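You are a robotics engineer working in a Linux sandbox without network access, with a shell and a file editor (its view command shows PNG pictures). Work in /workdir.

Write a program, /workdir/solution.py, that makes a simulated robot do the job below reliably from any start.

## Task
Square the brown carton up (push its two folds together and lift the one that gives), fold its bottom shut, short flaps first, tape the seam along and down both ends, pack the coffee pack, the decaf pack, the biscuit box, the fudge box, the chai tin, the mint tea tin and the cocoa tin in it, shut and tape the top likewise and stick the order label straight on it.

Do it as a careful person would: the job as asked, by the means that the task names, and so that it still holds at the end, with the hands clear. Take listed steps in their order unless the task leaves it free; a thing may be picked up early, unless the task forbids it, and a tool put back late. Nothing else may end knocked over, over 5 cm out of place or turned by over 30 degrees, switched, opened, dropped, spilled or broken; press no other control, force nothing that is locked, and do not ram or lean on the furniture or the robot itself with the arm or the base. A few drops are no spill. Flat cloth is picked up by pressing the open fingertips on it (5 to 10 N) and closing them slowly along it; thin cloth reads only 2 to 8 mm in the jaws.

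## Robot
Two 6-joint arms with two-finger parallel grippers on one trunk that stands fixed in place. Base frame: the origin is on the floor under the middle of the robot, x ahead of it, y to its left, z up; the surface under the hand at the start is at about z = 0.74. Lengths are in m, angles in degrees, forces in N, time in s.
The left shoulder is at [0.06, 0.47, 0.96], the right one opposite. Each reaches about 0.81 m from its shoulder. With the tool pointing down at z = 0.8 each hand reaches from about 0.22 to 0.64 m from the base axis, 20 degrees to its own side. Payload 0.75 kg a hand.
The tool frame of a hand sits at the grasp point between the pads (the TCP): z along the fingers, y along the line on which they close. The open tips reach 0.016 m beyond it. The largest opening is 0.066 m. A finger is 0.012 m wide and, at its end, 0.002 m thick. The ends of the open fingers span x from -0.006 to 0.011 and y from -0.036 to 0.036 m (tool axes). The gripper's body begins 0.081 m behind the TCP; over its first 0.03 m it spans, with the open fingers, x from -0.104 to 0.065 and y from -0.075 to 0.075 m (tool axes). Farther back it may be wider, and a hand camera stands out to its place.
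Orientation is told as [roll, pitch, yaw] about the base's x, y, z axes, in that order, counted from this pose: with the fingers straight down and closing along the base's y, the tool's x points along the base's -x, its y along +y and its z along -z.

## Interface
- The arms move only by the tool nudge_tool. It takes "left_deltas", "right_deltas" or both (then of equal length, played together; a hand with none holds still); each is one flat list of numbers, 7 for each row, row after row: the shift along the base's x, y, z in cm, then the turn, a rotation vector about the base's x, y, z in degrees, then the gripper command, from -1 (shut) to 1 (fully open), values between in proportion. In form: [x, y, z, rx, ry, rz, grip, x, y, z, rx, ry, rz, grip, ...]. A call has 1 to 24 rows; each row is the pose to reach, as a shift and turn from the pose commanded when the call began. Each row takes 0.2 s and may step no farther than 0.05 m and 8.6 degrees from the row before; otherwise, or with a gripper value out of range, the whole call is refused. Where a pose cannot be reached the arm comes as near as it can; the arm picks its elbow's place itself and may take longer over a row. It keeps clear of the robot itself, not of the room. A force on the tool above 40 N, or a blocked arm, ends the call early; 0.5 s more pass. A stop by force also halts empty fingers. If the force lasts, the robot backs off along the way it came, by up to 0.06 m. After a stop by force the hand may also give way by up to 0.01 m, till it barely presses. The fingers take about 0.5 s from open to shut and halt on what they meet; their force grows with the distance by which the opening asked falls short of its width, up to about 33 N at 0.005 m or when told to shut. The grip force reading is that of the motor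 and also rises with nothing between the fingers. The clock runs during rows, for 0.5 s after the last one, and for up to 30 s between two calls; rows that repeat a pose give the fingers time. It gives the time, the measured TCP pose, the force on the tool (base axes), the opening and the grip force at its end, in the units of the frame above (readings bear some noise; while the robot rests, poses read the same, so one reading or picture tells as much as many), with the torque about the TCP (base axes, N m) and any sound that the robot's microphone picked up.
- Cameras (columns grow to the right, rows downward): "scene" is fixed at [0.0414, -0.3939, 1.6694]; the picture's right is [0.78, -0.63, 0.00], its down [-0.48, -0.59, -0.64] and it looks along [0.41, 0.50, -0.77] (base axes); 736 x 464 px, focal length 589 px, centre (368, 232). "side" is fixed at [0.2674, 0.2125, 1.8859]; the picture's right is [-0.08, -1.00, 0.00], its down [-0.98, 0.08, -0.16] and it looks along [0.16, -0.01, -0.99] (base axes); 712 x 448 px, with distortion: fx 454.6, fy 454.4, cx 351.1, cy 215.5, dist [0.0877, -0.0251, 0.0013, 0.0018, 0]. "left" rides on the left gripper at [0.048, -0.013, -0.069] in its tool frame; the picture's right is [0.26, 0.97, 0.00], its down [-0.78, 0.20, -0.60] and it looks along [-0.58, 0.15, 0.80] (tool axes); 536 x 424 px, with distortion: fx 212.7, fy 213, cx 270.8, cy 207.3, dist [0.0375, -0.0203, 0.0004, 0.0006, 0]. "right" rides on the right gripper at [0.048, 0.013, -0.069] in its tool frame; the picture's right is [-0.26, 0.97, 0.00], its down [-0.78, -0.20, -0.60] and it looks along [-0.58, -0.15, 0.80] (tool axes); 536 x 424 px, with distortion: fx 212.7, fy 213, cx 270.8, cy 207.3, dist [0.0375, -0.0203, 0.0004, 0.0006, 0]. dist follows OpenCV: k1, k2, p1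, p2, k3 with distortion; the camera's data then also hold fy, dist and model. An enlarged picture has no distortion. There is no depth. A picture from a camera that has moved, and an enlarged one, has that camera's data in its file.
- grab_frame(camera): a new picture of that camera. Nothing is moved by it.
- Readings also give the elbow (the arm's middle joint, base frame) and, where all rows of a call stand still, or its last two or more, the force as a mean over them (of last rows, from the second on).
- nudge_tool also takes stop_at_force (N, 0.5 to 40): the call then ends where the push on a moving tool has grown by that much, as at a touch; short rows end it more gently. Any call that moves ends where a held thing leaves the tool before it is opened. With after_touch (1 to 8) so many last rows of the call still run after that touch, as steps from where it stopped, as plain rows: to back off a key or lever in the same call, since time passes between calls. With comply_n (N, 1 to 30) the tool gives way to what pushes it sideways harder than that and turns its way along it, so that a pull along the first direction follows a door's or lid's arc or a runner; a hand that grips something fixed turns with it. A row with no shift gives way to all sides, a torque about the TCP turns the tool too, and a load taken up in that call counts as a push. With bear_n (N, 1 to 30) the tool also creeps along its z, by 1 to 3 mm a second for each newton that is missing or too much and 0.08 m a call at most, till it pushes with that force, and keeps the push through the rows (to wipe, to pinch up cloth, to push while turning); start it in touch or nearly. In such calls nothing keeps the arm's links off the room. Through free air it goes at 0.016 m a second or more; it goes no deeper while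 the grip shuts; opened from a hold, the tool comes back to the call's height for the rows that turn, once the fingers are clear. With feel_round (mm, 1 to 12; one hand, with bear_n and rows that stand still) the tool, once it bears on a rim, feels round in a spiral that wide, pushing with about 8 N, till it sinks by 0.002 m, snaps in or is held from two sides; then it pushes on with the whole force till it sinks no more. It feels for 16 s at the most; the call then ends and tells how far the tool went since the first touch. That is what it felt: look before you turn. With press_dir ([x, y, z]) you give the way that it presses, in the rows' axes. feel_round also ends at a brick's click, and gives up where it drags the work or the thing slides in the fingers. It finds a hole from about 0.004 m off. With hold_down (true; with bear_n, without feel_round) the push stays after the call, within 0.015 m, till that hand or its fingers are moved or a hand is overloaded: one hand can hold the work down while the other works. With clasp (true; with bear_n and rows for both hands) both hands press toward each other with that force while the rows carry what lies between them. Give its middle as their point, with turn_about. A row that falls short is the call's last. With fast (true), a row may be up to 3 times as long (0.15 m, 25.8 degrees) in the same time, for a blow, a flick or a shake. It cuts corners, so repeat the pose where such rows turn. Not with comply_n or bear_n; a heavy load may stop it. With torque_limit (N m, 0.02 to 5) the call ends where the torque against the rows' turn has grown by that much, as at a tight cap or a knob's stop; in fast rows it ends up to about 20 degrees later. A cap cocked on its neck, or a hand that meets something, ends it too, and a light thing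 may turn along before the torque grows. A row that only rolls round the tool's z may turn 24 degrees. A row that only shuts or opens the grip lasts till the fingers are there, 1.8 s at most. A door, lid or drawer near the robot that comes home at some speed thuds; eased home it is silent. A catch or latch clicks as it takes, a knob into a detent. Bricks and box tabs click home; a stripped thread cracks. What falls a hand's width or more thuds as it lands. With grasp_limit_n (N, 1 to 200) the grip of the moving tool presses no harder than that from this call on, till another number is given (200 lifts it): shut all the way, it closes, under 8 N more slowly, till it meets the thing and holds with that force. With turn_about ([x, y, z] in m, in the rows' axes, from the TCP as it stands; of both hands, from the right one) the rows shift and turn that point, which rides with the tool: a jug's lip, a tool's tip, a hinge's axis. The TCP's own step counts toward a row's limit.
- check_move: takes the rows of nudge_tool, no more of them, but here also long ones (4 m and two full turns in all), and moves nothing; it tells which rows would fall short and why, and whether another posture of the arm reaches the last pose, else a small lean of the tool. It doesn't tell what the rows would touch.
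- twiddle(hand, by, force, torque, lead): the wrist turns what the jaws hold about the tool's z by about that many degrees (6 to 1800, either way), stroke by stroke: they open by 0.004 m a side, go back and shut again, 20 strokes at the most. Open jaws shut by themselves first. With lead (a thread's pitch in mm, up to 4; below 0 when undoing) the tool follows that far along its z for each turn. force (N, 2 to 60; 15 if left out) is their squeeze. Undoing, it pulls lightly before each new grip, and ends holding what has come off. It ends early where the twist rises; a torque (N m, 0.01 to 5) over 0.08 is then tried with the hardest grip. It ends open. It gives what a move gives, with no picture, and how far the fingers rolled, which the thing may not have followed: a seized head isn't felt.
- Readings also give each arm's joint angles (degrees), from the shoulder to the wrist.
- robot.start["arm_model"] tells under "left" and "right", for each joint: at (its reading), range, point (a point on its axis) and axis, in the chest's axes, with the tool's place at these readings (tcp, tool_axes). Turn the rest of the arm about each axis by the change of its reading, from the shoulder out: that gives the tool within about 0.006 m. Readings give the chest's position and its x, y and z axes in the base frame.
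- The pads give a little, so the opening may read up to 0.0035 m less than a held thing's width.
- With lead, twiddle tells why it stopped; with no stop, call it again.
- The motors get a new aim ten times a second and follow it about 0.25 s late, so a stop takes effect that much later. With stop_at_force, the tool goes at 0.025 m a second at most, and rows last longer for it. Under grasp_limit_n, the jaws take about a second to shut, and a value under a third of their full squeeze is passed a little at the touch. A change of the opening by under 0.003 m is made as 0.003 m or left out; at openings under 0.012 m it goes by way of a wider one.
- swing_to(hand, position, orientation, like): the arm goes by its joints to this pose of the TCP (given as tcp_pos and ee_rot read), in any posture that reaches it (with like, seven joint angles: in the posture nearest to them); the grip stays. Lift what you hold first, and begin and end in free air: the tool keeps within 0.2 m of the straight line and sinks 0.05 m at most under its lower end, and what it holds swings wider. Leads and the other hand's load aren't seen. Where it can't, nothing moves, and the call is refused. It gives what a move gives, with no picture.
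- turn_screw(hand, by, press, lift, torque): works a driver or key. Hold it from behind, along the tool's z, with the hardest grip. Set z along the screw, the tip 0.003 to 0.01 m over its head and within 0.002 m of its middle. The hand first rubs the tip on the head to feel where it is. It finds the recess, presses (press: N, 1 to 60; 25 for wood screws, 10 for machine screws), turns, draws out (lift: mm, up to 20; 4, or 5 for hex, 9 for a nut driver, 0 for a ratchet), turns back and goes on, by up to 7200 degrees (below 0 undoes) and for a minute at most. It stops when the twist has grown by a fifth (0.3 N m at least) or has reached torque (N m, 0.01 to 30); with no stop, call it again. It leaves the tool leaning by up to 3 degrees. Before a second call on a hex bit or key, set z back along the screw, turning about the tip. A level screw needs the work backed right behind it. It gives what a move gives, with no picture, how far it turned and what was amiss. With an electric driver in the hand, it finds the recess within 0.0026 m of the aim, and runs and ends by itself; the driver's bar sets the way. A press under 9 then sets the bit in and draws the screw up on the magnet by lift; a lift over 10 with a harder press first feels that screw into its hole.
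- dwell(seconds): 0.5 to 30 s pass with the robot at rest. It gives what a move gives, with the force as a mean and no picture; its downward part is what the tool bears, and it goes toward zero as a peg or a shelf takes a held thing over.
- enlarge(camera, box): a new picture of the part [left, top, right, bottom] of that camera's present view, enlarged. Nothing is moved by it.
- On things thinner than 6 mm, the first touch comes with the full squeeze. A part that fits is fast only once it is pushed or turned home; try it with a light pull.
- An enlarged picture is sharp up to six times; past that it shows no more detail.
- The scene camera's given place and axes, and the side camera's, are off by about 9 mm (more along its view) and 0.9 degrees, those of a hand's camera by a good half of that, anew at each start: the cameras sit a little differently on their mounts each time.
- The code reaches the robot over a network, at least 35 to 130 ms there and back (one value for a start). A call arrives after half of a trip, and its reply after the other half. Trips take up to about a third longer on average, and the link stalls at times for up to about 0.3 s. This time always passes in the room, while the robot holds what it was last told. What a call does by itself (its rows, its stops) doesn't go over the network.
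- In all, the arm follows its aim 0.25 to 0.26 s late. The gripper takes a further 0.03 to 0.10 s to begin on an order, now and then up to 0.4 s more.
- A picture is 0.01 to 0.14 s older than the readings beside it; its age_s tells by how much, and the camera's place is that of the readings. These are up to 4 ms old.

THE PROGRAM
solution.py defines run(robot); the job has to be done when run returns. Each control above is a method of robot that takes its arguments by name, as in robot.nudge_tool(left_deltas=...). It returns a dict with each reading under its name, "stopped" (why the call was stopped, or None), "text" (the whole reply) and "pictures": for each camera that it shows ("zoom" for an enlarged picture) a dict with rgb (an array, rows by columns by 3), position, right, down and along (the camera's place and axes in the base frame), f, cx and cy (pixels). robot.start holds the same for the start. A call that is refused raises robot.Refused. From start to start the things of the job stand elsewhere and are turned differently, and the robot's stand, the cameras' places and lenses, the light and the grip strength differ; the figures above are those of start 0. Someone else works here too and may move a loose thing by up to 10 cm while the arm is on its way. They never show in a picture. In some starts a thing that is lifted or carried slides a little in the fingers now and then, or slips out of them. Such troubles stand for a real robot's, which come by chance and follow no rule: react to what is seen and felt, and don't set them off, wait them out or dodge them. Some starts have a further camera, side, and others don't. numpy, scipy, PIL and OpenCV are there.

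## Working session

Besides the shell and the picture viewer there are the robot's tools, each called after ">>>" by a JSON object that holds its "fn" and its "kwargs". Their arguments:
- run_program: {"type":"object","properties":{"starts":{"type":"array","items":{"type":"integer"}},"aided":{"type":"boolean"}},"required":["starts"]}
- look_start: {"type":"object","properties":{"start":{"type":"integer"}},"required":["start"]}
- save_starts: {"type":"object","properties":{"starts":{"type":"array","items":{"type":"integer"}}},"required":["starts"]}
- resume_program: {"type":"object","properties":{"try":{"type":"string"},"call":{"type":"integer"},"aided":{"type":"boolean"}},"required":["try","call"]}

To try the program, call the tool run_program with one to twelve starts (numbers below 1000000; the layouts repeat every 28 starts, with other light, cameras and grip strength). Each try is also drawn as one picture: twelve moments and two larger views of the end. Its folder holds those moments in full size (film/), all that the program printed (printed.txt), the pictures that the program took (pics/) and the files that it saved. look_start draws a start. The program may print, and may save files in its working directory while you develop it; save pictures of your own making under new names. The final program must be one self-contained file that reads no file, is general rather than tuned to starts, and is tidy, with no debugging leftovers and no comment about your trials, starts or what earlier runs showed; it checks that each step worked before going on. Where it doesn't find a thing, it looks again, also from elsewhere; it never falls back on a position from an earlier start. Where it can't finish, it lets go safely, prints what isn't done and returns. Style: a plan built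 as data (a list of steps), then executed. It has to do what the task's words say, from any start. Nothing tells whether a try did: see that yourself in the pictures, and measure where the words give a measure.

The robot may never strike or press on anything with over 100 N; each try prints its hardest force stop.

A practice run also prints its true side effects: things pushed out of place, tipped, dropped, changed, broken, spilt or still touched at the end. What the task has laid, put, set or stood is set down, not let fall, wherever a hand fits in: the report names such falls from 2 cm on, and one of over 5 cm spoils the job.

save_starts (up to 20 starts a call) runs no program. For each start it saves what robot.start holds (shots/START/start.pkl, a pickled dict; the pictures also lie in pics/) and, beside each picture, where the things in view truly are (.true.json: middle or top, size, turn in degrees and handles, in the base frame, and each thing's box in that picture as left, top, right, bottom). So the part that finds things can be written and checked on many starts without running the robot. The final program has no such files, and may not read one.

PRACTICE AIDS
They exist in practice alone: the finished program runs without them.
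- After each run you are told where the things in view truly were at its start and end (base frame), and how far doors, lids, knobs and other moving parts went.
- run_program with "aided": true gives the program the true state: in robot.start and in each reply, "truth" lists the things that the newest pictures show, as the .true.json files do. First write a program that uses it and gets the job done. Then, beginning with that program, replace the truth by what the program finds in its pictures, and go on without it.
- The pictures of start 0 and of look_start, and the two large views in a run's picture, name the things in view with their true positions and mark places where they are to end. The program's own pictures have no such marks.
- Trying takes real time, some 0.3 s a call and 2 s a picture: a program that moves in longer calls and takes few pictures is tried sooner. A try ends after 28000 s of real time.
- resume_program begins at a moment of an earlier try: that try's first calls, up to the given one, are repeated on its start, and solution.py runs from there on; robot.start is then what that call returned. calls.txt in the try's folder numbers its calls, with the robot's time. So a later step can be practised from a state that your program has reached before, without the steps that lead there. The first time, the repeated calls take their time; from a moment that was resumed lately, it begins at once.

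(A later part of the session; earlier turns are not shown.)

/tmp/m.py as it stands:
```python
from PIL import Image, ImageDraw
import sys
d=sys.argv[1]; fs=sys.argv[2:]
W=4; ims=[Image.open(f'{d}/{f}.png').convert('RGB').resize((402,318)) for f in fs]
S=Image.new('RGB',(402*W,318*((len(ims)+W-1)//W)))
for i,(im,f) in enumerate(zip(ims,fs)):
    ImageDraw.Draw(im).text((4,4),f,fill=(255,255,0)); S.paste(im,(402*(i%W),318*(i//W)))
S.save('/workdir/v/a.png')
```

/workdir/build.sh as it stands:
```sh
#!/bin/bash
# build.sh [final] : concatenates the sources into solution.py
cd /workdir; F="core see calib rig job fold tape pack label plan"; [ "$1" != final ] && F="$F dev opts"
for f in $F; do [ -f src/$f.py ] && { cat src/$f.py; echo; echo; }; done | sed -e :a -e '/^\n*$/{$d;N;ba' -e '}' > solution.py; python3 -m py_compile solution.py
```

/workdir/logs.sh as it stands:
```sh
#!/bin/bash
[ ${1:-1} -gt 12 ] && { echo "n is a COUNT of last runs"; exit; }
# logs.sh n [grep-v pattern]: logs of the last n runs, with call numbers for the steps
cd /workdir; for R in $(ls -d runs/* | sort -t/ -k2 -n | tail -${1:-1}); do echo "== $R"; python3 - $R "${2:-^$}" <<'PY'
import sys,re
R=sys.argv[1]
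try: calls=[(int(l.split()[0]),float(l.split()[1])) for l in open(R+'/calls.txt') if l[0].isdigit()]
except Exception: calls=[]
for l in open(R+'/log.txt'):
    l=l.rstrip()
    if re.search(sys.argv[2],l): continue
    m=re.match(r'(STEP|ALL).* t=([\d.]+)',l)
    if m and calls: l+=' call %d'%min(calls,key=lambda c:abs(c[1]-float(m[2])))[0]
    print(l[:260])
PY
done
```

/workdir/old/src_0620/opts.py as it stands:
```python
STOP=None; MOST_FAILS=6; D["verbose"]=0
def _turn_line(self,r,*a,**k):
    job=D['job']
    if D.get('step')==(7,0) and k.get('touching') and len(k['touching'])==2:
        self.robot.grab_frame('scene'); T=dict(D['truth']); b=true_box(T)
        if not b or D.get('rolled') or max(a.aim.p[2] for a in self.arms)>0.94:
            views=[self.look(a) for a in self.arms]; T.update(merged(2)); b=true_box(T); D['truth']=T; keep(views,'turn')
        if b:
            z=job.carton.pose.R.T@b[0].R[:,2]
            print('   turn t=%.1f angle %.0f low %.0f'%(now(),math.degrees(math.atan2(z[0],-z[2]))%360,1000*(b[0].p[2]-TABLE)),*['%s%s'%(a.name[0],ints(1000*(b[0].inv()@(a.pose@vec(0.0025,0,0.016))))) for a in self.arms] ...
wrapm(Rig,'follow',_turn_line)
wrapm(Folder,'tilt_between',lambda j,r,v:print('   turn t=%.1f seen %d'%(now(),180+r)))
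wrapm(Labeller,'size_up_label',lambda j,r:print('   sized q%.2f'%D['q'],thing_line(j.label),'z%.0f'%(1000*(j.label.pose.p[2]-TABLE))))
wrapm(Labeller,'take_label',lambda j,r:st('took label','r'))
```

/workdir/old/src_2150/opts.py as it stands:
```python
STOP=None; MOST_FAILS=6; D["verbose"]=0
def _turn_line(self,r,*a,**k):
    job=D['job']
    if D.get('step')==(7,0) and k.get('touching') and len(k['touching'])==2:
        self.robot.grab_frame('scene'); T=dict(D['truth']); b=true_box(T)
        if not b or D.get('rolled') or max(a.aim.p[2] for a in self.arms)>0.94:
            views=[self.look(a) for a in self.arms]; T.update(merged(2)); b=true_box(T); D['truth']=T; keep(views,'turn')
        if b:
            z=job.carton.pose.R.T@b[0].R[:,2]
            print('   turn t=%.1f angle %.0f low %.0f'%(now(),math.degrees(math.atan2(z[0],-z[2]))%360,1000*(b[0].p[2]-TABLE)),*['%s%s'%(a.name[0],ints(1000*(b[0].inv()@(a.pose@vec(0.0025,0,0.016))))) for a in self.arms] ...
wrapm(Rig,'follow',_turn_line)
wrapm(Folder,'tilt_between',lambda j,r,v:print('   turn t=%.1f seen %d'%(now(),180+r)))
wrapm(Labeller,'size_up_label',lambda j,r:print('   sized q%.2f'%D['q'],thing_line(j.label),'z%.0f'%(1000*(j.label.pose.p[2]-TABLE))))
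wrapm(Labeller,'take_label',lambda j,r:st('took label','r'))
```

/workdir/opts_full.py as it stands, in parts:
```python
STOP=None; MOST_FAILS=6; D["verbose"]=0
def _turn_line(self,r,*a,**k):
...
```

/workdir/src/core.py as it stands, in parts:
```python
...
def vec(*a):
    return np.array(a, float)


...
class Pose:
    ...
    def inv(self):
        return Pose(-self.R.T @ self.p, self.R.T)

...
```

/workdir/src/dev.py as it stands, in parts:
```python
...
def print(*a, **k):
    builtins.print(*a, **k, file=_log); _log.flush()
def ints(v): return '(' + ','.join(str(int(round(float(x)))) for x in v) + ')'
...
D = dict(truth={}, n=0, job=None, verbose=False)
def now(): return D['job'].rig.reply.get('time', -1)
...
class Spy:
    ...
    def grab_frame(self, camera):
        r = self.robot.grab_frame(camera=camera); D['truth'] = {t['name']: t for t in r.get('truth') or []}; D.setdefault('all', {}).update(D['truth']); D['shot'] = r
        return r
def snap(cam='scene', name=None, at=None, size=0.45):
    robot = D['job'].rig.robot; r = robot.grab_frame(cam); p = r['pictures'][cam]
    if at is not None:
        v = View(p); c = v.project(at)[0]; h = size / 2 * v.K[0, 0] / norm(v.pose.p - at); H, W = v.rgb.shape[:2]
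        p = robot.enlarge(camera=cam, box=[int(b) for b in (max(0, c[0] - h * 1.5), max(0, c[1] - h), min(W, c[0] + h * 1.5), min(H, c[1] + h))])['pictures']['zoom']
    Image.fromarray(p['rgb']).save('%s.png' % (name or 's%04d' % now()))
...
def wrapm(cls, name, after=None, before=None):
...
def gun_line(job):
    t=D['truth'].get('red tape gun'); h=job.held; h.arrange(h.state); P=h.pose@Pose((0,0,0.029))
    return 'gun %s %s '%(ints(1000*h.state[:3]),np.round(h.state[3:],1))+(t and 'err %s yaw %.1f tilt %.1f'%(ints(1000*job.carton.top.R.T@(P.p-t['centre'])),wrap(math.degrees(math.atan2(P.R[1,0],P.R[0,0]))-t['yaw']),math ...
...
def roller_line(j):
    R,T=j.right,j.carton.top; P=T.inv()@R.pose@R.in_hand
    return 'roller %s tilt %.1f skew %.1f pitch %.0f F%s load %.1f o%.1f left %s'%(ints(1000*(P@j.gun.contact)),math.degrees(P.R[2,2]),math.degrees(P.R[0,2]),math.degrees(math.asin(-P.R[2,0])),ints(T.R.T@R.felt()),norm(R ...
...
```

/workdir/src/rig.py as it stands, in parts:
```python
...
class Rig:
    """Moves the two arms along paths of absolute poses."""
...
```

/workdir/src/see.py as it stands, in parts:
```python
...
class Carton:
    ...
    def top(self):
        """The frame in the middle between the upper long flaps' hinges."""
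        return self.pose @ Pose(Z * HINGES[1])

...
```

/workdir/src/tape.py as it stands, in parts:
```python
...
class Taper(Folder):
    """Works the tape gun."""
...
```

```bash
cd /workdir; sed -n 197,230p src/see.py; for r in 206_start26 206_start24 206_start25 206_start7 206_start17; do echo == $r; awk '/STEP (5|17)\.3/{p=1} /STEP (5|17)\.4/{p=0} p' runs/$r/log.txt | grep -v '>>' | cut -c1-150 | awk '/STEP/{print; next} {a[NR]=$0} /roller/{ if (a[NR-1] ~ /check/) print a[NR-1]; print}' ; done
```

```text
class Gun(Thing):
    """The tape gun, about the middle of its outline as it lies on its side: x runs from the handle to the roller."""

    def __init__(self):
        handle, roll = (RED, (0.1305, 0.022, 0.03), (-0.08825, -0.017, 0.014)), (0.036, 0.0085, 0.005)
        parts = [(RED, block(*handle[1:], 0.006)), (ROLL, drum(0.054, 0.048, roll)), (RED, drum(0.0357, 0.001, roll + 0.0474 * Z))]
        super().__init__("tape gun", [(colour, edges_of(shape)) for colour, shape in parts],
                         [handle, (RED, (0.06, 0.06, 0.002), (*roll[:2], 0.052))], 360, ((0.307, 0.125, 0.058), (0, 0, 0)))
        crown = np.array([edge for edge in self.parts[1][1] if edge[:2, 1].min() > 0.02])
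        self.upright = False
        self.other_looks = [self.parts[0], (ROLL, crown)], [(RED, (0.1305, 0.03, 0.01), (-0.086, 0, 0.015)), (ROLL, (0.105, 0.05, 0.02), (0.035, 0, 0.055))]
        self.weight, self.centre, self.contact = 5.5, vec(0.025, -0.005, 0.029), vec(0.1415, -0.0505, 0.029)
        self.balls = np.array([[x, -0.017, 0.029, 0.02] for x in (-0.14, -0.11, -0.08)]
                              + [[0.036, 0.0085, 0.029, 0.06], [0.095, -0.025, 0.029, 0.035], [0.138, -0.044, 0.029, 0.032]])

    def arrange(self, state):
        super().arrange(state)
        if self.upright:
            self.pose = self.pose @ Pose((0, 0.029, 0.0457), rot(Y, -6.7) @ rot(X, 90))

    def tip(self):
        """Stands it on its roller and the end of its handle, or lays it back on its side."""
        self.upright = not self.upright
        (self.parts, self.blocks), self.other_looks = self.other_looks, (self.parts, self.blocks)


def order_label(height=0.075):
    """The label, so high over the table, with the bulk of its feeder: x runs from its free end inward."""
    size, foot = (0.114, 0.076, 0.0002), (0, 0, height)
    label = Thing("order label", [(WHITE, edges_of(block(size, foot)))], [(WHITE, size, foot)], 180, ((0.15, 0.11, height), (0.018, 0, 0)))
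    label.weight, label.balls = 0.0, np.array([[0, 0, height - drop, 0.045] for drop in (0.015, 0.05)])
    return label


== 206_start26
STEP 5.3 tape  t=322.9
   check t=370 q0.70 gun (3,-3,-1) [-0.1  1.1  1.8] err (9,0,1) yaw -0.0 tilt 0.3
     t=378.9 roller (-129,0,-32) tilt -0.2 skew -1.9 pitch 48 F(-3,0,0) load 4.0 o21.9 left (-4,-4,5) 
STEP 17.3 tape  t=957.8
   check t=1008 q0.69 gun (4,-1,-2) [0.  4.  1.7] err (9,0,1) yaw 0.7 tilt 0.1
     t=1010.1 roller (-133,2,-13) tilt -0.2 skew -0.1 pitch 30 F(-9,4,3) load 7.0 o21.9 left (-5,-5,6) rip
     t=1014.2 roller (-130,-3,-39) tilt 0.1 skew -0.9 pitch 36 F(-5,4,0) load 3.9 o21.9 left (-5,-5,6) rip
     t=1016.5 roller (-130,0,-31) tilt -0.1 skew -0.9 pitch 48 F(-6,3,2) load 4.0 o21.9 left (-5,-5,6) 
STEP 17.3 tape  t=1138.0
   check t=1187 q0.70 gun (4,-2,-1) [0.2 4.2 1.8] err (9,1,1) yaw 0.0 tilt 0.1
     t=1196.2 roller (-130,0,-32) tilt -0.2 skew -1.1 pitch 48 F(-5,4,2) load 4.0 o21.9 left (-3,-4,6) 
== 206_start24
STEP 5.3 tape  t=244.9
   check t=291 q0.70 gun (7,-1,5) [0.1 6.  0.6] err (-6,-3,-1) yaw 1.3 tilt -0.5
     t=299.6 roller (-123,0,-32) tilt -0.2 skew -1.4 pitch 47 F(-2,1,-1) load 4.0 o23.0 left (-5,-3,5) 
STEP 17.3 tape  t=973.6
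   check t=1021 q0.72 gun (6,-1,3) [0.3 7.1 0.6] err (-5,-3,-1) yaw 1.0 tilt 0.5
     t=1027.2 roller (-124,-3,-39) tilt -0.2 skew -1.7 pitch 36 F(-5,4,0) load 5.4 o22.8 left (-5,-4,6) rip
     t=1030.4 roller (-125,-1,-32) tilt 0.8 skew -1.7 pitch 52 F(-4,3,2) load 5.0 o22.8 left (-5,-4,6) 
== 206_start25
STEP 5.3 tape  t=263.7
   check t=309 q0.76 gun (2,-1,-2) [0.1 9.3 1. ] err (1,-1,-1) yaw 0.2 tilt -0.3
     t=317.4 roller (-125,2,-31) tilt 0.0 skew -1.8 pitch 47 F(-2,2,0) load 4.0 o22.3 left (-5,-4,5) 
STEP 17.3 tape  t=911.2
   check t=958 q0.69 gun (11,-1,4) [-0.1  5.4  1.1] err (2,-1,-1) yaw 0.5 tilt -0.5
     t=965.9 roller (-128,-1,-30) tilt 0.3 skew -1.1 pitch 48 F(-3,3,0) load 4.0 o22.0 left (-3,-2,5) 
== 206_start7
STEP 5.3 tape  t=242.6
   check t=285 q0.75 gun (1,-1,2) [0.3 3.2 1.2] err (6,7,-2) yaw -0.0 tilt -0.7
     t=293.3 roller (-130,1,-31) tilt -0.9 skew -1.1 pitch 48 F(-4,4,3) load 4.0 o21.8 left (-5,-2,2) 
STEP 17.3 tape  t=865.1
   check t=908 q0.76 gun (2,-1,4) [0.2 4.6 1.2] err (6,8,-3) yaw 0.5 tilt 0.4
     t=916.4 roller (-131,1,-30) tilt -0.2 skew -1.1 pitch 48 F(-6,3,2) load 4.0 o22.1 left (-3,-2,2) 
== 206_start17
STEP 5.3 tape  t=273.7
   check t=316 q0.72 gun (3,-1,2) [0.1 7.3 1. ] err (4,1,-2) yaw 0.9 tilt 0.2
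     t=325.1 roller (-123,3,-30) tilt -0.7 skew -1.8 pitch 52 F(-4,1,1) load 5.0 o22.6 left (-5,-4,4) 
STEP 17.3 tape  t=893.5
   check t=939 q0.67 gun (3,-1,3) [0.1 6.4 1. ] err (5,1,-2) yaw 0.8 tilt 0.5
     t=947.2 roller (-128,1,-31) tilt 0.0 skew -1.2 pitch 47 F(-5,4,2) load 4.0 o22.2 left (0,0,5) 
```

```bash
cd /workdir; for f in runs/*/log.txt; do awk -v f=$f '/^STEP/{s=$3} /^  >>.*held thing left/{print s}' $f; done | sort | uniq -c; for f in runs/*/printed.txt; do grep -H "held thing left" $f | cut -d: -f1,2; done | tail -20; ls runs | wc -l; for f in runs/*/log.txt; do grep -H -c 'STEP .* stand_up' $f; done | grep -vc ':0'; for f in runs/*/log.txt; do awk -v f=$f '/^STEP/{s=$3} /^  >>.*held thing left/{if (s!="pack" && s!="make_room") print f,s,$0}' $f; done | cut -c1-110 | tail -30
```

```text
      5 
     10 pack
      1 put_gun
      1 square
      1 take_gun
      1 tape
runs/182_start16/printed.txt:pack the biscuit box
runs/182_start18/printed.txt:pack the biscuit box
runs/182_start18/printed.txt:shut and tape the top
runs/202_start24/printed.txt:pack the coffee pack
runs/202_start24/printed.txt:shut and tape the top
runs/202_start24/printed.txt:shut and tape the top
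runs/202_start25/printed.txt:pack the biscuit box
runs/202_start68/printed.txt:pack the coffee pack
318
78
runs/064_start4/log.txt    >> t=88.1 stopped in row 4 (right hand): the held thing left the tool; the commande
runs/099_start4/log.txt    >> t=875.3 stopped in row 4 (right hand): the held thing left the tool; the command
runs/106_start4/log.txt    >> t=875.2 stopped in row 4 (right hand): the held thing left the tool; the command
runs/174_start29/log.txt take_gun   >> t=224.4 stopped in row 4 (right hand): the held thing left the tool; th
runs/174_start30/log.txt square   >> t=72.4 stopped in row 18 (right hand): the held thing left the tool; the 
runs/184_start46/log.txt tape   >> t=222.9 stopped in row 5 (right hand): the held thing left the tool; the co
runs/190_start0/log.txt    >> t=125.6 heard: thud / stopped in row 6 (right hand): the held thing left the too
runs/194_start65/log.txt put_gun   >> t=968.6 heard: thud / stopped in row 19 (right hand): the held thing lef
runs/205_start10/log.txt    >> t=211.1 stopped in row 7 (right hand): the held thing left the tool; the comman
```

```bash
cd /workdir; cp opts_full.py src/opts.py; sed -i 's/^STOP=None/STOP=(17,4)/' src/opts.py; cat >> src/opts.py <<'E'
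def _near(j,r,*a,**k):
    P=j.carton.top.inv()@j.right.pose@j.right.contact
    if P[0]<-0.1 and P[2]>-0.03 and D.get('taping'):
        print('     t=%.1f'%now(),roller_line(j),j.rig.sounds[-1:]); snap('scene','n%06.1f'%now(),j.carton.top@vec(-0.125,0,0),0.12)
_roll=Taper.roll
def roll(self,way,*a,**k):
    for p in way: _roll(self,[p],*a,**k); _near(self,None)
Taper.roll=roll
wrapm(Taper,'hop',_near)
E
./build.sh
```

```text
(no output)
```

>>> {"fn": "resume_program", "kwargs": {"try": "206_start26", "call": 616, "aided": true}}

```text
start 26: the program ran to its end; ended at 1026 s after 58 calls; force stops 0; side effects: tp gun is still touched; picture: runs/208_start26/film.png
truly, at the start (base frame, m): brown carton middle [0.343, -0.121, 0.742], turned -57.0 degrees; coffee pack middle [0.308, 0.127, 0.757], turned 14.0 degrees; brown carton inside top [0.305, -0.145, 0.828], turned -57.0 degrees; decaf pack middle [0.607, -0.115, 0.757], turned -132.0 degrees; biscuit box middle [0.307, 0.239, 0.755], turned 54.0 degrees; fudge box middle [0.528, 0.13, 0.754], turned -179.0 degrees; chai tin middle [0.608, 0.188, 0.758], turned 89.0 degrees; mint tea tin middle [0.422, 0.12, 0.758], turned 50.0 degrees; cocoa tin middle [0.54, 0.262, 0.758], turned -116.0 degrees; order label middle [0.774, -0.486, 0.815], turned -92.0 degrees; brown carton left wall middle [0.324, -0.091, 0.749], turned to 2.0 degrees (shut 90.0, open 0.0); brown carton left bottom flap middle [0.248, -0.14, 0.749], turned to 0.0 degrees (shut 90.0, open 0.0); brown carton front bottom flap middle [0.264, -0.171, 0.742], turned to 0.0 degrees (shut 90.0, open 0.0); brown carton left top flap middle [0.399, -0.043, 0.749], turned to 0.0 degrees (shut 90.0, open 0.0); brown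 carton front top flap middle [0.422, -0.07, 0.742], turned to 0.0 degrees (shut 90.0, open 0.0); brown carton back wall middle [0.434, -0.264, 0.752], turned to 178.0 degrees (shut 90.0, open 0.0)
truly, at the end (base frame, m): brown carton middle [0.411, 0.034, 0.792], turned -21.0 degrees; coffee pack middle [0.357, 0.025, 0.764], turned -20.0 degrees; brown carton inside top [0.38, -0.048, 0.748], turned -21.0 degrees; decaf pack middle [0.453, -0.014, 0.764], turned 159.0 degrees; biscuit box middle [0.319, -0.089, 0.762], turned -22.0 degrees; fudge box middle [0.414, -0.121, 0.761], turned 158.0 degrees; chai tin middle [0.436, -0.071, 0.765], turned 67.0 degrees; mint tea tin middle [0.383, -0.051, 0.762], turned -22.0 degrees; cocoa tin middle [0.333, -0.033, 0.765], turned -112.0 degrees; order label middle [0.774, -0.486, 0.815], turned -92.0 degrees; red tape gun middle [0.179, 0.034, 1.02], turned -21.0 degrees; brown carton left top flap middle [0.31, -0.019, 0.839], turned to 90.0 degrees (shut 90.0, open 0.0); brown carton left wall middle [0.269, -0.006, 0.792], turned to 87.8 degrees (shut 90.0, open 0.0); brown carton front top flap middle [0.396, -0.007, 0.843], turned to 90.3 degrees (shut 90.0, open 0.0); brown carton back top flap middle [0.371, -0.091, 0.843], turned to 90.2 degrees (shut 90.0, open 0.0); brown carton left bottom flap middle [0.31, -0.019, 0.745], turned to 89.7 degrees (shut 90.0, open 0.0)
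truly, parts that move: brown carton left wall turns from 90 (shut) to 0 (open) degrees: 2 at the start, 2 to 135 on the way, 87.8 at the end; brown carton left bottom flap turns from 90 (shut) to 0 (open) degrees: 0 at the start, 0 to 153.6 on the way, 89.7 at the end; brown carton front bottom flap turns from 90 (shut) to 0 (open) degrees: 0 at the start, 0 to 90.4 on the way, 90 at the end; brown carton left top flap turns from 90 (shut) to 0 (open) degrees: 0 at the start, 0 to 129.5 on the way, 90 at the end; brown carton front top flap turns from 90 (shut) to 0 (open) degrees: 0 at the start, 0 to 90.3 on the way, 90.3 at the end; brown carton back wall turns from 90 (shut) to 0 (open) degrees: 178 at the start, 45 to 178 on the way, 92.2 at the end; brown carton back top flap turns from 90 (shut) to 0 (open) degrees: 0 at the start, -0.9 to 90.3 on the way, 90.2 at the end; brown carton right bottom flap turns from 90 (shut) to 0 (open) degrees: -0 at the start, -0 to 152.1 on the way, 89.8 at the end
```

```bash
cd /workdir; ./logs.sh 1 'confirm True|watch t=|check t=' | tail -22; ls runs/208*/n*.png
```

```text
== runs/208_start26
resume (np.float64(0.0), (17, 3))
STEP 17.3 tape  t=957.8 call 616
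     t=1003.2 roller (-112,2,27) tilt -0.4 skew 0.1 pitch 33 F(2,-3,1) load 0.0 o21.6 left (-1,-1,6) ['rip']
     t=1006.8 roller (-145,0,-13) tilt -0.1 skew -0.0 pitch 30 F(0,2,1) load 0.0 o21.6 left (-1,-1,6) ['rip']
     t=1008.6 roller (-132,-1,-13) tilt -0.3 skew -0.1 pitch 30 F(-9,4,1) load 7.0 o21.9 left (-5,-4,5) ['rip']
     t=1010.0 roller (-132,-1,-13) tilt -0.3 skew -0.1 pitch 30 F(-3,1,1) load 6.2 o21.9 left (-5,-4,6) ['rip']
     t=1011.6 roller (-131,1,-24) tilt -0.9 skew -0.4 pitch 30 F(-7,1,3) load 8.3 o21.9 left (-5,-4,6) ['rip']
  >> t=1014.5 heard: snap, rip
     t=1014.5 roller (-129,-2,-41) tilt -0.5 skew -1.5 pitch 36 F(-5,4,0) load 5.6 o21.9 left (-5,-4,6) rip
  >> t=1016.8 heard: snap
     t=1016.8 roller (-128,-1,-31) tilt -0.1 skew -1.2 pitch 47 F(-4,3,2) load 4.0 o21.9 left (-5,-4,6)
STEP 17.4 stop t=1025.2 call 672
runs/208_start26/n1003.2.png
runs/208_start26/n1006.8.png
runs/208_start26/n1008.6.png
runs/208_start26/n1010.0.png
runs/208_start26/n1011.6.png
```

```bash
cd /workdir; ./py /tmp/m.py runs/208_start26 n1003.2 n1006.8 n1008.6 n1011.6
```

```text
(no output)
```

View /workdir/v/a.png

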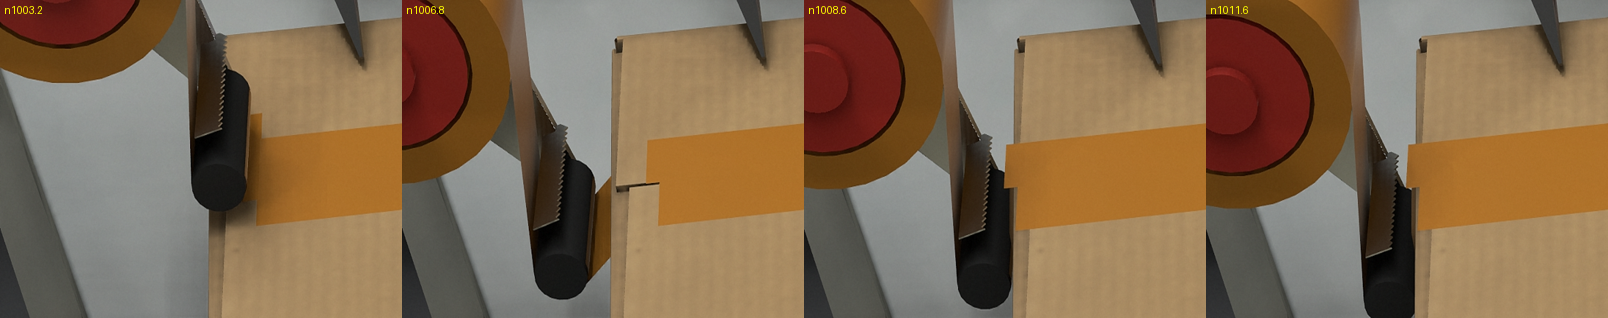

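```bash
cd /workdir; cp opts_full.py src/opts.py; sed -i 's/^STOP=None/STOP=(17,4)/' src/opts.py; cat >> src/opts.py <<'E'
_pl=Rig.play
def _fine(self,rows,touching=(),**o):
    j=D['job']; P=j.carton.top.inv()@j.right.pose@j.right.contact
    if not (D.get('taping') and P[0]<-0.12 and P[2]<0 and len(rows)==2 and touching): return _pl(self,rows,touching,**o)
    _pl(self,rows,touching,**o); self.robot.grab_frame('right'); t=D['truth'].get('red tape gun')
    print('     t=%.1f n%d'%(now(),len(rows[j.right])),roller_line(j)[:60],gun_line(j)[-32:],t and ints(1000*(j.carton.top.inv()@vec(*t['centre']))),self.reply['text'].count('rip'))
Rig.play=_fine
E
./build.sh
```

```text
(no output)
```

>>> {"fn": "resume_program", "kwargs": {"try": "206_start26", "call": 616, "aided": true}}

```text
start 26: the program ran to its end; ended at 1026 s after 59 calls; force stops 0; side effects: tp gun is still touched; picture: runs/209_start26/film.png
truly, at the start (base frame, m): brown carton middle [0.343, -0.121, 0.742], turned -57.0 degrees; coffee pack middle [0.308, 0.127, 0.757], turned 14.0 degrees; brown carton inside top [0.305, -0.145, 0.828], turned -57.0 degrees; decaf pack middle [0.607, -0.115, 0.757], turned -132.0 degrees; biscuit box middle [0.307, 0.239, 0.755], turned 54.0 degrees; fudge box middle [0.528, 0.13, 0.754], turned -179.0 degrees; chai tin middle [0.608, 0.188, 0.758], turned 89.0 degrees; mint tea tin middle [0.422, 0.12, 0.758], turned 50.0 degrees; cocoa tin middle [0.54, 0.262, 0.758], turned -116.0 degrees; order label middle [0.774, -0.486, 0.815], turned -92.0 degrees; brown carton left wall middle [0.324, -0.091, 0.749], turned to 2.0 degrees (shut 90.0, open 0.0); brown carton left bottom flap middle [0.248, -0.14, 0.749], turned to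 0.0 degrees (shut 90.0, open 0.0); brown carton front bottom flap middle [0.264, -0.171, 0.742], turned to 0.0 degrees (shut 90.0, open 0.0); brown carton left top flap middle [0.399, -0.043, 0.749], turned to 0.0 degrees (shut 90.0, open 0.0); brown carton front top flap middle [0.422, -0.07, 0.742], turned to 0.0 degrees (shut 90.0, open 0.0); brown carton back wall middle [0.434, -0.264, 0.752], turned to 178.0 degrees (shut 90.0, open 0.0)
truly, at the end (base frame, m): brown carton middle [0.411, 0.034, 0.792], turned -21.0 degrees; chai tin middle [0.436, -0.071, 0.765], turned 67.0 degrees; mint tea tin middle [0.383, -0.051, 0.762], turned -22.0 degrees; order label middle [0.774, -0.486, 0.815], turned -92.0 degrees; red tape gun middle [0.18, 0.036, 1.019], turned -22.0 degrees; brown carton left top flap middle [0.31, -0.019, 0.839], turned to 90.0 degrees (shut 90.0, open 0.0); brown carton left wall middle [0.269, -0.006, 0.792], turned to 87.8 degrees (shut 90.0, open 0.0); brown carton front top flap middle [0.396, -0.007, 0.843], turned to 90.3 degrees (shut 90.0, open 0.0); brown carton back top flap middle [0.371, -0.091, 0.843], turned to 90.2 degrees (shut 90.0, open 0.0); brown carton right top flap middle [0.456, -0.078, 0.839], turned to 90.0 degrees (shut 90.0, open 0.0); brown carton back wall middle [0.355, -0.131, 0.792], turned to 92.2 degrees (shut 90.0, open 0.0); brown carton back bottom flap middle [0.371, -0.091, 0.742], turned to 90.0 degrees (shut 90.0, open 0.0); brown carton right wall middle [0.497, -0.092, 0.792], turned to 87.8 degrees (shut 90.0, open 0.0)
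truly, parts that move: brown carton left wall turns from 90 (shut) to 0 (open) degrees: 2 at the start, 2 to 87.8 on the way, 87.8 at the end; brown carton left bottom flap turns from 90 (shut) to 0 (open) degrees: 0 at the start, 0 to 0 on the way, 0 at the end; brown carton front bottom flap turns from 90 (shut) to 0 (open) degrees: 0 at the start, 0 to 0 on the way, 0 at the end; brown carton left top flap turns from 90 (shut) to 0 (open) degrees: 0 at the start, 0 to 90 on the way, 90 at the end; brown carton front top flap turns from 90 (shut) to 0 (open) degrees: 0 at the start, 0 to 90.3 on the way, 90.3 at the end; brown carton back wall turns from 90 (shut) to 0 (open) degrees: 178 at the start, 92.2 to 178 on the way, 92.2 at the end; brown carton back top flap turns from 90 (shut) to 0 (open) degrees: 90.3 at the start, 90.2 to 90.3 on the way, 90.2 at the end; brown carton right top flap turns from 90 (shut) to 0 (open) degrees: 90 at the start, 90 to 90 on the way, 90 at the end
```

```bash
cd /workdir; ./logs.sh 1 'confirm True|watch t=|check t=' | tail -22
```

```text
== runs/209_start26
resume (np.float64(0.0), (17, 3))
STEP 17.3 tape  t=957.8 call 616
     t=1009.4 n3 roller (-133,1,-13) tilt -0.0 skew -0.1 pitch 29 F(-9,4,3) l 8] err (10,2,2) yaw 0.1 tilt 1.0 (-241,-1,98) 1
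     t=1010.5 n1 roller (-133,1,-14) tilt -0.3 skew -0.1 pitch 29 F(-7,2,3) l 8] err (10,1,2) yaw 0.3 tilt 1.3 (-240,-1,97) 0
     t=1011.8 n2 roller (-133,1,-26) tilt -0.4 skew -0.1 pitch 30 F(-5,2,3) l 8] err (10,1,2) yaw 0.4 tilt 1.4 (-240,-1,85) 0
     t=1012.8 n1 roller (-132,0,-37) tilt -0.1 skew 0.0 pitch 29 F(-5,1,3) lo 8] err (10,1,3) yaw 0.3 tilt 1.1 (-240,-1,74) 1
     t=1014.2 n3 roller (-129,-3,-40) tilt -0.1 skew -1.4 pitch 36 F(-6,3,0)  ] err (10,0,3) yaw -1.1 tilt 1.1 (-224,-1,81) 0
     t=1015.5 n3 roller (-128,-2,-33) tilt 0.3 skew -1.4 pitch 42 F(-5,4,1) l ] err (10,0,3) yaw -1.5 tilt 0.7 (-211,1,95) 0
  >> t=1016.9 heard: snap
     t=1016.9 roller (-129,0,-30) tilt 0.4 skew -1.1 pitch 47 F(-5,3,2) load 4.0 o21.9 left (-5,-4,6)
     t=1016.9 n2 roller (-129,0,-30) tilt 0.4 skew -1.1 pitch 47 F(-5,3,2) lo ] err (10,0,3) yaw -1.3 tilt 0.6 (-197,2,105) 0
     t=1018.2 n3 roller (-166,-2,-42) tilt 0.3 skew -0.2 pitch 50 F(2,-3,0) l ] err (11,0,3) yaw -1.3 tilt 0.7 (-229,-1,95) 0
STEP 17.4 stop t=1025.4 call 673
```

```bash
cd /workdir; cp opts_full.py src/opts.py; ./build.sh
```

```text
(no output)
```

>>> {"fn": "run_program", "kwargs": {"starts": [112,113,114,115,116,117,118,120,121,122,123,124], "aided": true}}

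```text
start 112: the program ran to its end; ended at 1156 s after 884 calls; force stops 0; side effects: none; picture: runs/210_start112/film.png
truly, at the start (base frame, m): brown carton middle [0.45, 0.115, 0.742], turned -90.0 degrees; coffee pack middle [0.34, 0.4, 0.757], turned 113.0 degrees; brown carton inside top [0.405, 0.115, 0.828], turned -90.0 degrees; decaf pack middle [0.501, 0.296, 0.757], turned -92.0 degrees; biscuit box middle [0.618, 0.315, 0.755], turned -50.0 degrees; fudge box middle [0.638, 0.139, 0.754], turned 56.0 degrees; chai tin middle [0.518, 0.513, 0.758], turned -165.0 degrees; mint tea tin middle [0.341, 0.506, 0.758], turned -32.0 degrees; cocoa tin middle [0.457, 0.405, 0.758], turned -176.0 degrees; order label middle [0.695, -0.27, 0.815], turned -90.0 degrees; brown carton back bottom flap middle [0.356, -0.055, 0.752], turned to 0.0 degrees (shut 90.0, open 0.0); brown carton right bottom flap middle [0.36, -0.09, 0.745], turned to -0.0 degrees (shut 90.0, open 0.0); brown carton front bottom flap middle [0.356, 0.115, 0.742], turned to 0.0 degrees (shut 90.0, open 0.0); brown carton back wall middle [0.45, -0.055, 0.752], turned to 178.0 degrees (shut 90.0, open 0.0); brown carton left bottom flap middle [0.36, 0.15, 0.749], turned to 0.0 degrees (shut 90.0, open 0.0); brown carton right wall middle [0.45, -0.09, 0.745], turned to 2.0 degrees (shut 90.0, open 0.0)
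truly, at the end (base frame, m): brown carton middle [0.467, -0.008, 0.792], turned -66.0 degrees; coffee pack middle [0.424, 0.022, 0.764], turned 115.0 degrees; brown carton inside top [0.388, -0.044, 0.748], turned -66.0 degrees; decaf pack middle [0.471, -0.079, 0.764], turned -66.0 degrees; biscuit box middle [0.312, -0.028, 0.762], turned -66.0 degrees; fudge box middle [0.359, -0.124, 0.761], turned -65.0 degrees; chai tin middle [0.412, -0.108, 0.765], turned 22.0 degrees; mint tea tin middle [0.388, -0.052, 0.762], turned -65.0 degrees; cocoa tin middle [0.366, -0.001, 0.765], turned 115.0 degrees; order label middle [0.695, -0.27, 0.815], turned -90.0 degrees; brown carton back top flap middle [0.312, -0.084, 0.886], turned to 0.9 degrees (shut 90.0, open 0.0); brown carton left top flap middle [0.358, 0.026, 0.84], turned to 88.2 degrees (shut 90.0, open 0.0); brown carton right top flap middle [0.421, -0.119, 0.844], turned to 84.1 degrees (shut 90.0, open 0.0); brown carton left wall middle [0.339, 0.064, 0.792], turned to 88.3 degrees (shut 90.0, open 0.0); brown carton front top flap middle [0.443, -0.019, 0.877], turned to 37.8 degrees (shut 90.0, open 0.0); red tape gun middle [0.461, -0.329, 0.769], turned 10.0 degrees
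truly, parts that move: brown carton back bottom flap turns from 90 (shut) to 0 (open) degrees: 0 at the start, -0.3 to 90.4 on the way, 90.2 at the end; brown carton right bottom flap turns from 90 (shut) to 0 (open) degrees: -0 at the start, -0 to 152.6 on the way, 89.8 at the end; brown carton front bottom flap turns from 90 (shut) to 0 (open) degrees: 0 at the start, 0 to 90.4 on the way, 90.1 at the end; brown carton back wall turns from 90 (shut) to 0 (open) degrees: 178 at the start, 45 to 178 on the way, 91.7 at the end; brown carton left bottom flap turns from 90 (shut) to 0 (open) degrees: 0 at the start, 0 to 154.5 on the way, 89.9 at the end; brown carton right wall turns from 90 (shut) to 0 (open) degrees: 2 at the start, 2 to 135 on the way, 88.3 at the end; brown carton back top flap turns from 90 (shut) to 0 (open) degrees: 0 at the start, -0.7 to 0.9 on the way, 0.9 at the end; brown carton right top flap turns from 90 (shut) to 0 (open) degrees: -0 at the start, -0 to 129.5 on the way, 84.1 at the end

start 113: the program ran to its end; ended at 888 s after 617 calls; force stops 0; side effects: fudge box was let fall 4 cm into its place; picture: runs/210_start113/film.png
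truly, at the start (base frame, m): brown carton middle [0.408, 0.033, 0.742], turned -78.0 degrees; coffee pack middle [0.328, 0.335, 0.757], turned 0.0 degrees; brown carton inside top [0.365, 0.023, 0.828], turned -78.0 degrees; decaf pack middle [0.347, 0.465, 0.757], turned 122.0 degrees; biscuit box middle [0.499, 0.283, 0.755], turned 96.0 degrees; fudge box middle [0.666, 0.375, 0.754], turned 103.0 degrees; chai tin middle [0.64, 0.279, 0.758], turned -71.0 degrees; mint tea tin middle [0.449, 0.468, 0.758], turned 162.0 degrees; cocoa tin middle [0.361, 0.208, 0.758], turned -166.0 degrees; order label middle [0.73, -0.256, 0.815], turned -62.0 degrees; brown carton left bottom flap middle [0.313, 0.048, 0.749], turned to 0.0 degrees (shut 90.0, open 0.0); brown carton front bottom flap middle [0.316, 0.013, 0.742], turned to 0.0 degrees (shut 90.0, open 0.0); brown carton left wall middle [0.401, 0.067, 0.749], turned to 2.0 degrees (shut 90.0, open 0.0); brown carton back bottom flap middle [0.352, -0.153, 0.752], turned to 0.0 degrees (shut 90.0, open 0.0); brown carton back wall middle [0.443, -0.133, 0.752], turned to 178.0 degrees (shut 90.0, open 0.0); brown carton right bottom flap middle [0.363, -0.186, 0.745], turned to -0.0 degrees (shut 90.0, open 0.0)
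truly, at the end (base frame, m): brown carton middle [0.452, -0.002, 0.792], turned -53.0 degrees; coffee pack middle [0.4, 0.011, 0.764], turned -53.0 degrees; brown carton inside top [0.383, -0.054, 0.748], turned -53.0 degrees; decaf pack middle [0.46, -0.071, 0.764], turned 126.0 degrees; biscuit box middle [0.309, -0.055, 0.762], turned 126.0 degrees; fudge box middle [0.655, 0.424, 0.777], turned 102.0 degrees; chai tin middle [0.64, 0.279, 0.758], turned -71.0 degrees; mint tea tin middle [0.449, 0.468, 0.758], turned 162.0 degrees; cocoa tin middle [0.361, 0.234, 0.758], turned -171.0 degrees; order label middle [0.73, -0.256, 0.815], turned -62.0 degrees; brown carton back top flap middle [0.317, -0.11, 0.886], turned to 0.6 degrees (shut 90.0, open 0.0); brown carton right top flap middle [0.457, -0.154, 0.882], turned to -0.2 degrees (shut 90.0, open 0.0); red tape gun middle [0.458, -0.372, 0.769], turned 15.0 degrees; brown carton back wall middle [0.317, -0.11, 0.792], turned to 92.3 degrees (shut 90.0, open 0.0); brown carton right wall middle [0.457, -0.154, 0.792], turned to 87.7 degrees (shut 90.0, open 0.0)
truly, parts that move: brown carton left bottom flap turns from 90 (shut) to 0 (open) degrees: 0 at the start, 0 to 153 on the way, 90 at the end; brown carton front bottom flap turns from 90 (shut) to 0 (open) degrees: 0 at the start, 0 to 90.3 on the way, 90.3 at the end; brown carton left wall turns from 90 (shut) to 0 (open) degrees: 2 at the start, 2 to 135 on the way, 87.7 at the end; brown carton back bottom flap turns from 90 (shut) to 0 (open) degrees: 0 at the start, -0.4 to 90.3 on the way, 90.2 at the end; brown carton back wall turns from 90 (shut) to 0 (open) degrees: 178 at the start, 45 to 178 on the way, 92.3 at the end; brown carton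 right bottom flap turns from 90 (shut) to 0 (open) degrees: -0 at the start, -0 to 152.1 on the way, 90 at the end; brown carton back top flap turns from 90 (shut) to 0 (open) degrees: 0 at the start, -0.5 to 0.6 on the way, 0.6 at the end; brown carton front top flap turns from 90 (shut) to 0 (open) degrees: 0 at the start, 0 to 1.9 on the way, 1.1 at the end

start 114: the program ran to its end; ended at 1109 s after 748 calls; force stops 0; side effects: none; picture: runs/210_start114/film.png
truly, at the start (base frame, m): brown carton middle [0.438, -0.018, 0.742], turned -89.0 degrees; coffee pack middle [0.412, 0.181, 0.757], turned 102.0 degrees; brown carton inside top [0.394, -0.018, 0.828], turned -89.0 degrees; decaf pack middle [0.637, 0.222, 0.757], turned 70.0 degrees; biscuit box middle [0.528, 0.225, 0.755], turned -124.0 degrees; fudge box middle [0.63, 0.378, 0.754], turned -68.0 degrees; chai tin middle [0.314, 0.175, 0.758], turned 170.0 degrees; mint tea tin middle [0.36, 0.369, 0.758], turned 5.0 degrees; cocoa tin middle [0.479, 0.333, 0.758], turned -6.0 degrees; order label middle [0.686, -0.296, 0.815], turned -106.0 degrees; brown carton left bottom flap middle [0.348, 0.017, 0.749], turned to 0.0 degrees (shut 90.0, open 0.0); brown carton front bottom flap middle [0.344, -0.019, 0.742], turned to 0.0 degrees (shut 90.0, open 0.0); brown carton left wall middle [0.438, 0.018, 0.749], turned to 2.0 degrees (shut 90.0, open 0.0); brown carton back bottom flap middle [0.346, -0.188, 0.752], turned to 0.0 degrees (shut 90.0, open 0.0); brown carton back wall middle [0.44, -0.187, 0.752], turned to 178.0 degrees (shut 90.0, open 0.0); brown carton left top flap middle [0.528, 0.019, 0.749], turned to 0.0 degrees (shut 90.0, open 0.0)
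truly, at the end (base frame, m): brown carton middle [0.426, 0.028, 0.792], turned -22.0 degrees; coffee pack middle [0.374, 0.02, 0.764], turned 159.0 degrees; brown carton inside top [0.394, -0.053, 0.748], turned -22.0 degrees; decaf pack middle [0.478, -0.022, 0.764], turned -22.0 degrees; biscuit box middle [0.33, -0.094, 0.762], turned 158.0 degrees; fudge box middle [0.423, -0.131, 0.761], turned -22.0 degrees; chai tin middle [0.457, -0.077, 0.765], turned -21.0 degrees; mint tea tin middle [0.399, -0.059, 0.761], turned -112.0 degrees; cocoa tin middle [0.348, -0.038, 0.765], turned -22.0 degrees; order label middle [0.384, -0.094, 0.845], turned -112.0 degrees; brown carton back top flap middle [0.383, -0.095, 0.843], turned to 90.2 degrees (shut 90.0, open 0.0); brown carton front top flap middle [0.41, -0.012, 0.843], turned to 90.2 degrees (shut 90.0, open 0.0); brown carton right top flap middle [0.469, -0.084, 0.839], turned to 90.0 degrees (shut 90.0, open 0.0); brown carton left top flap middle [0.324, -0.024, 0.839], turned to 90.0 degrees (shut 90.0, open 0.0); brown carton back wall middle [0.367, -0.135, 0.792], turned to 91.9 degrees (shut 90.0, open 0.0); red tape gun middle [0.416, -0.428, 0.769], turned 10.0 degrees
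truly, parts that move: brown carton left bottom flap turns from 90 (shut) to 0 (open) degrees: 0 at the start, 0 to 154 on the way, 89.7 at the end; brown carton front bottom flap turns from 90 (shut) to 0 (open) degrees: 0 at the start, 0 to 90.4 on the way, 90 at the end; brown carton left wall turns from 90 (shut) to 0 (open) degrees: 2 at the start, 2 to 135 on the way, 88.1 at the end; brown carton back bottom flap turns from 90 (shut) to 0 (open) degrees: 0 at the start, -0.7 to 90.4 on the way, 90 at the end; brown carton back wall turns from 90 (shut) to 0 (open) degrees: 178 at the start, 45 to 178 on the way, 91.9 at the end; brown carton left top flap turns from 90 (shut) to 0 (open) degrees: 0 at the start, 0 to 129.5 on the way, 90 at the end; brown carton front top flap turns from 90 (shut) to 0 (open) degrees: 0 at the start, 0 to 90.3 on the way, 90.2 at the end; brown carton back top flap turns from 90 (shut) to 0 (open) degrees: 0 at the start, -0.9 to 90.3 on the way, 90.2 at the end

start 115: the program ran to its end; ended at 1121 s after 749 calls; force stops 0; side effects: none; picture: runs/210_start115/film.png
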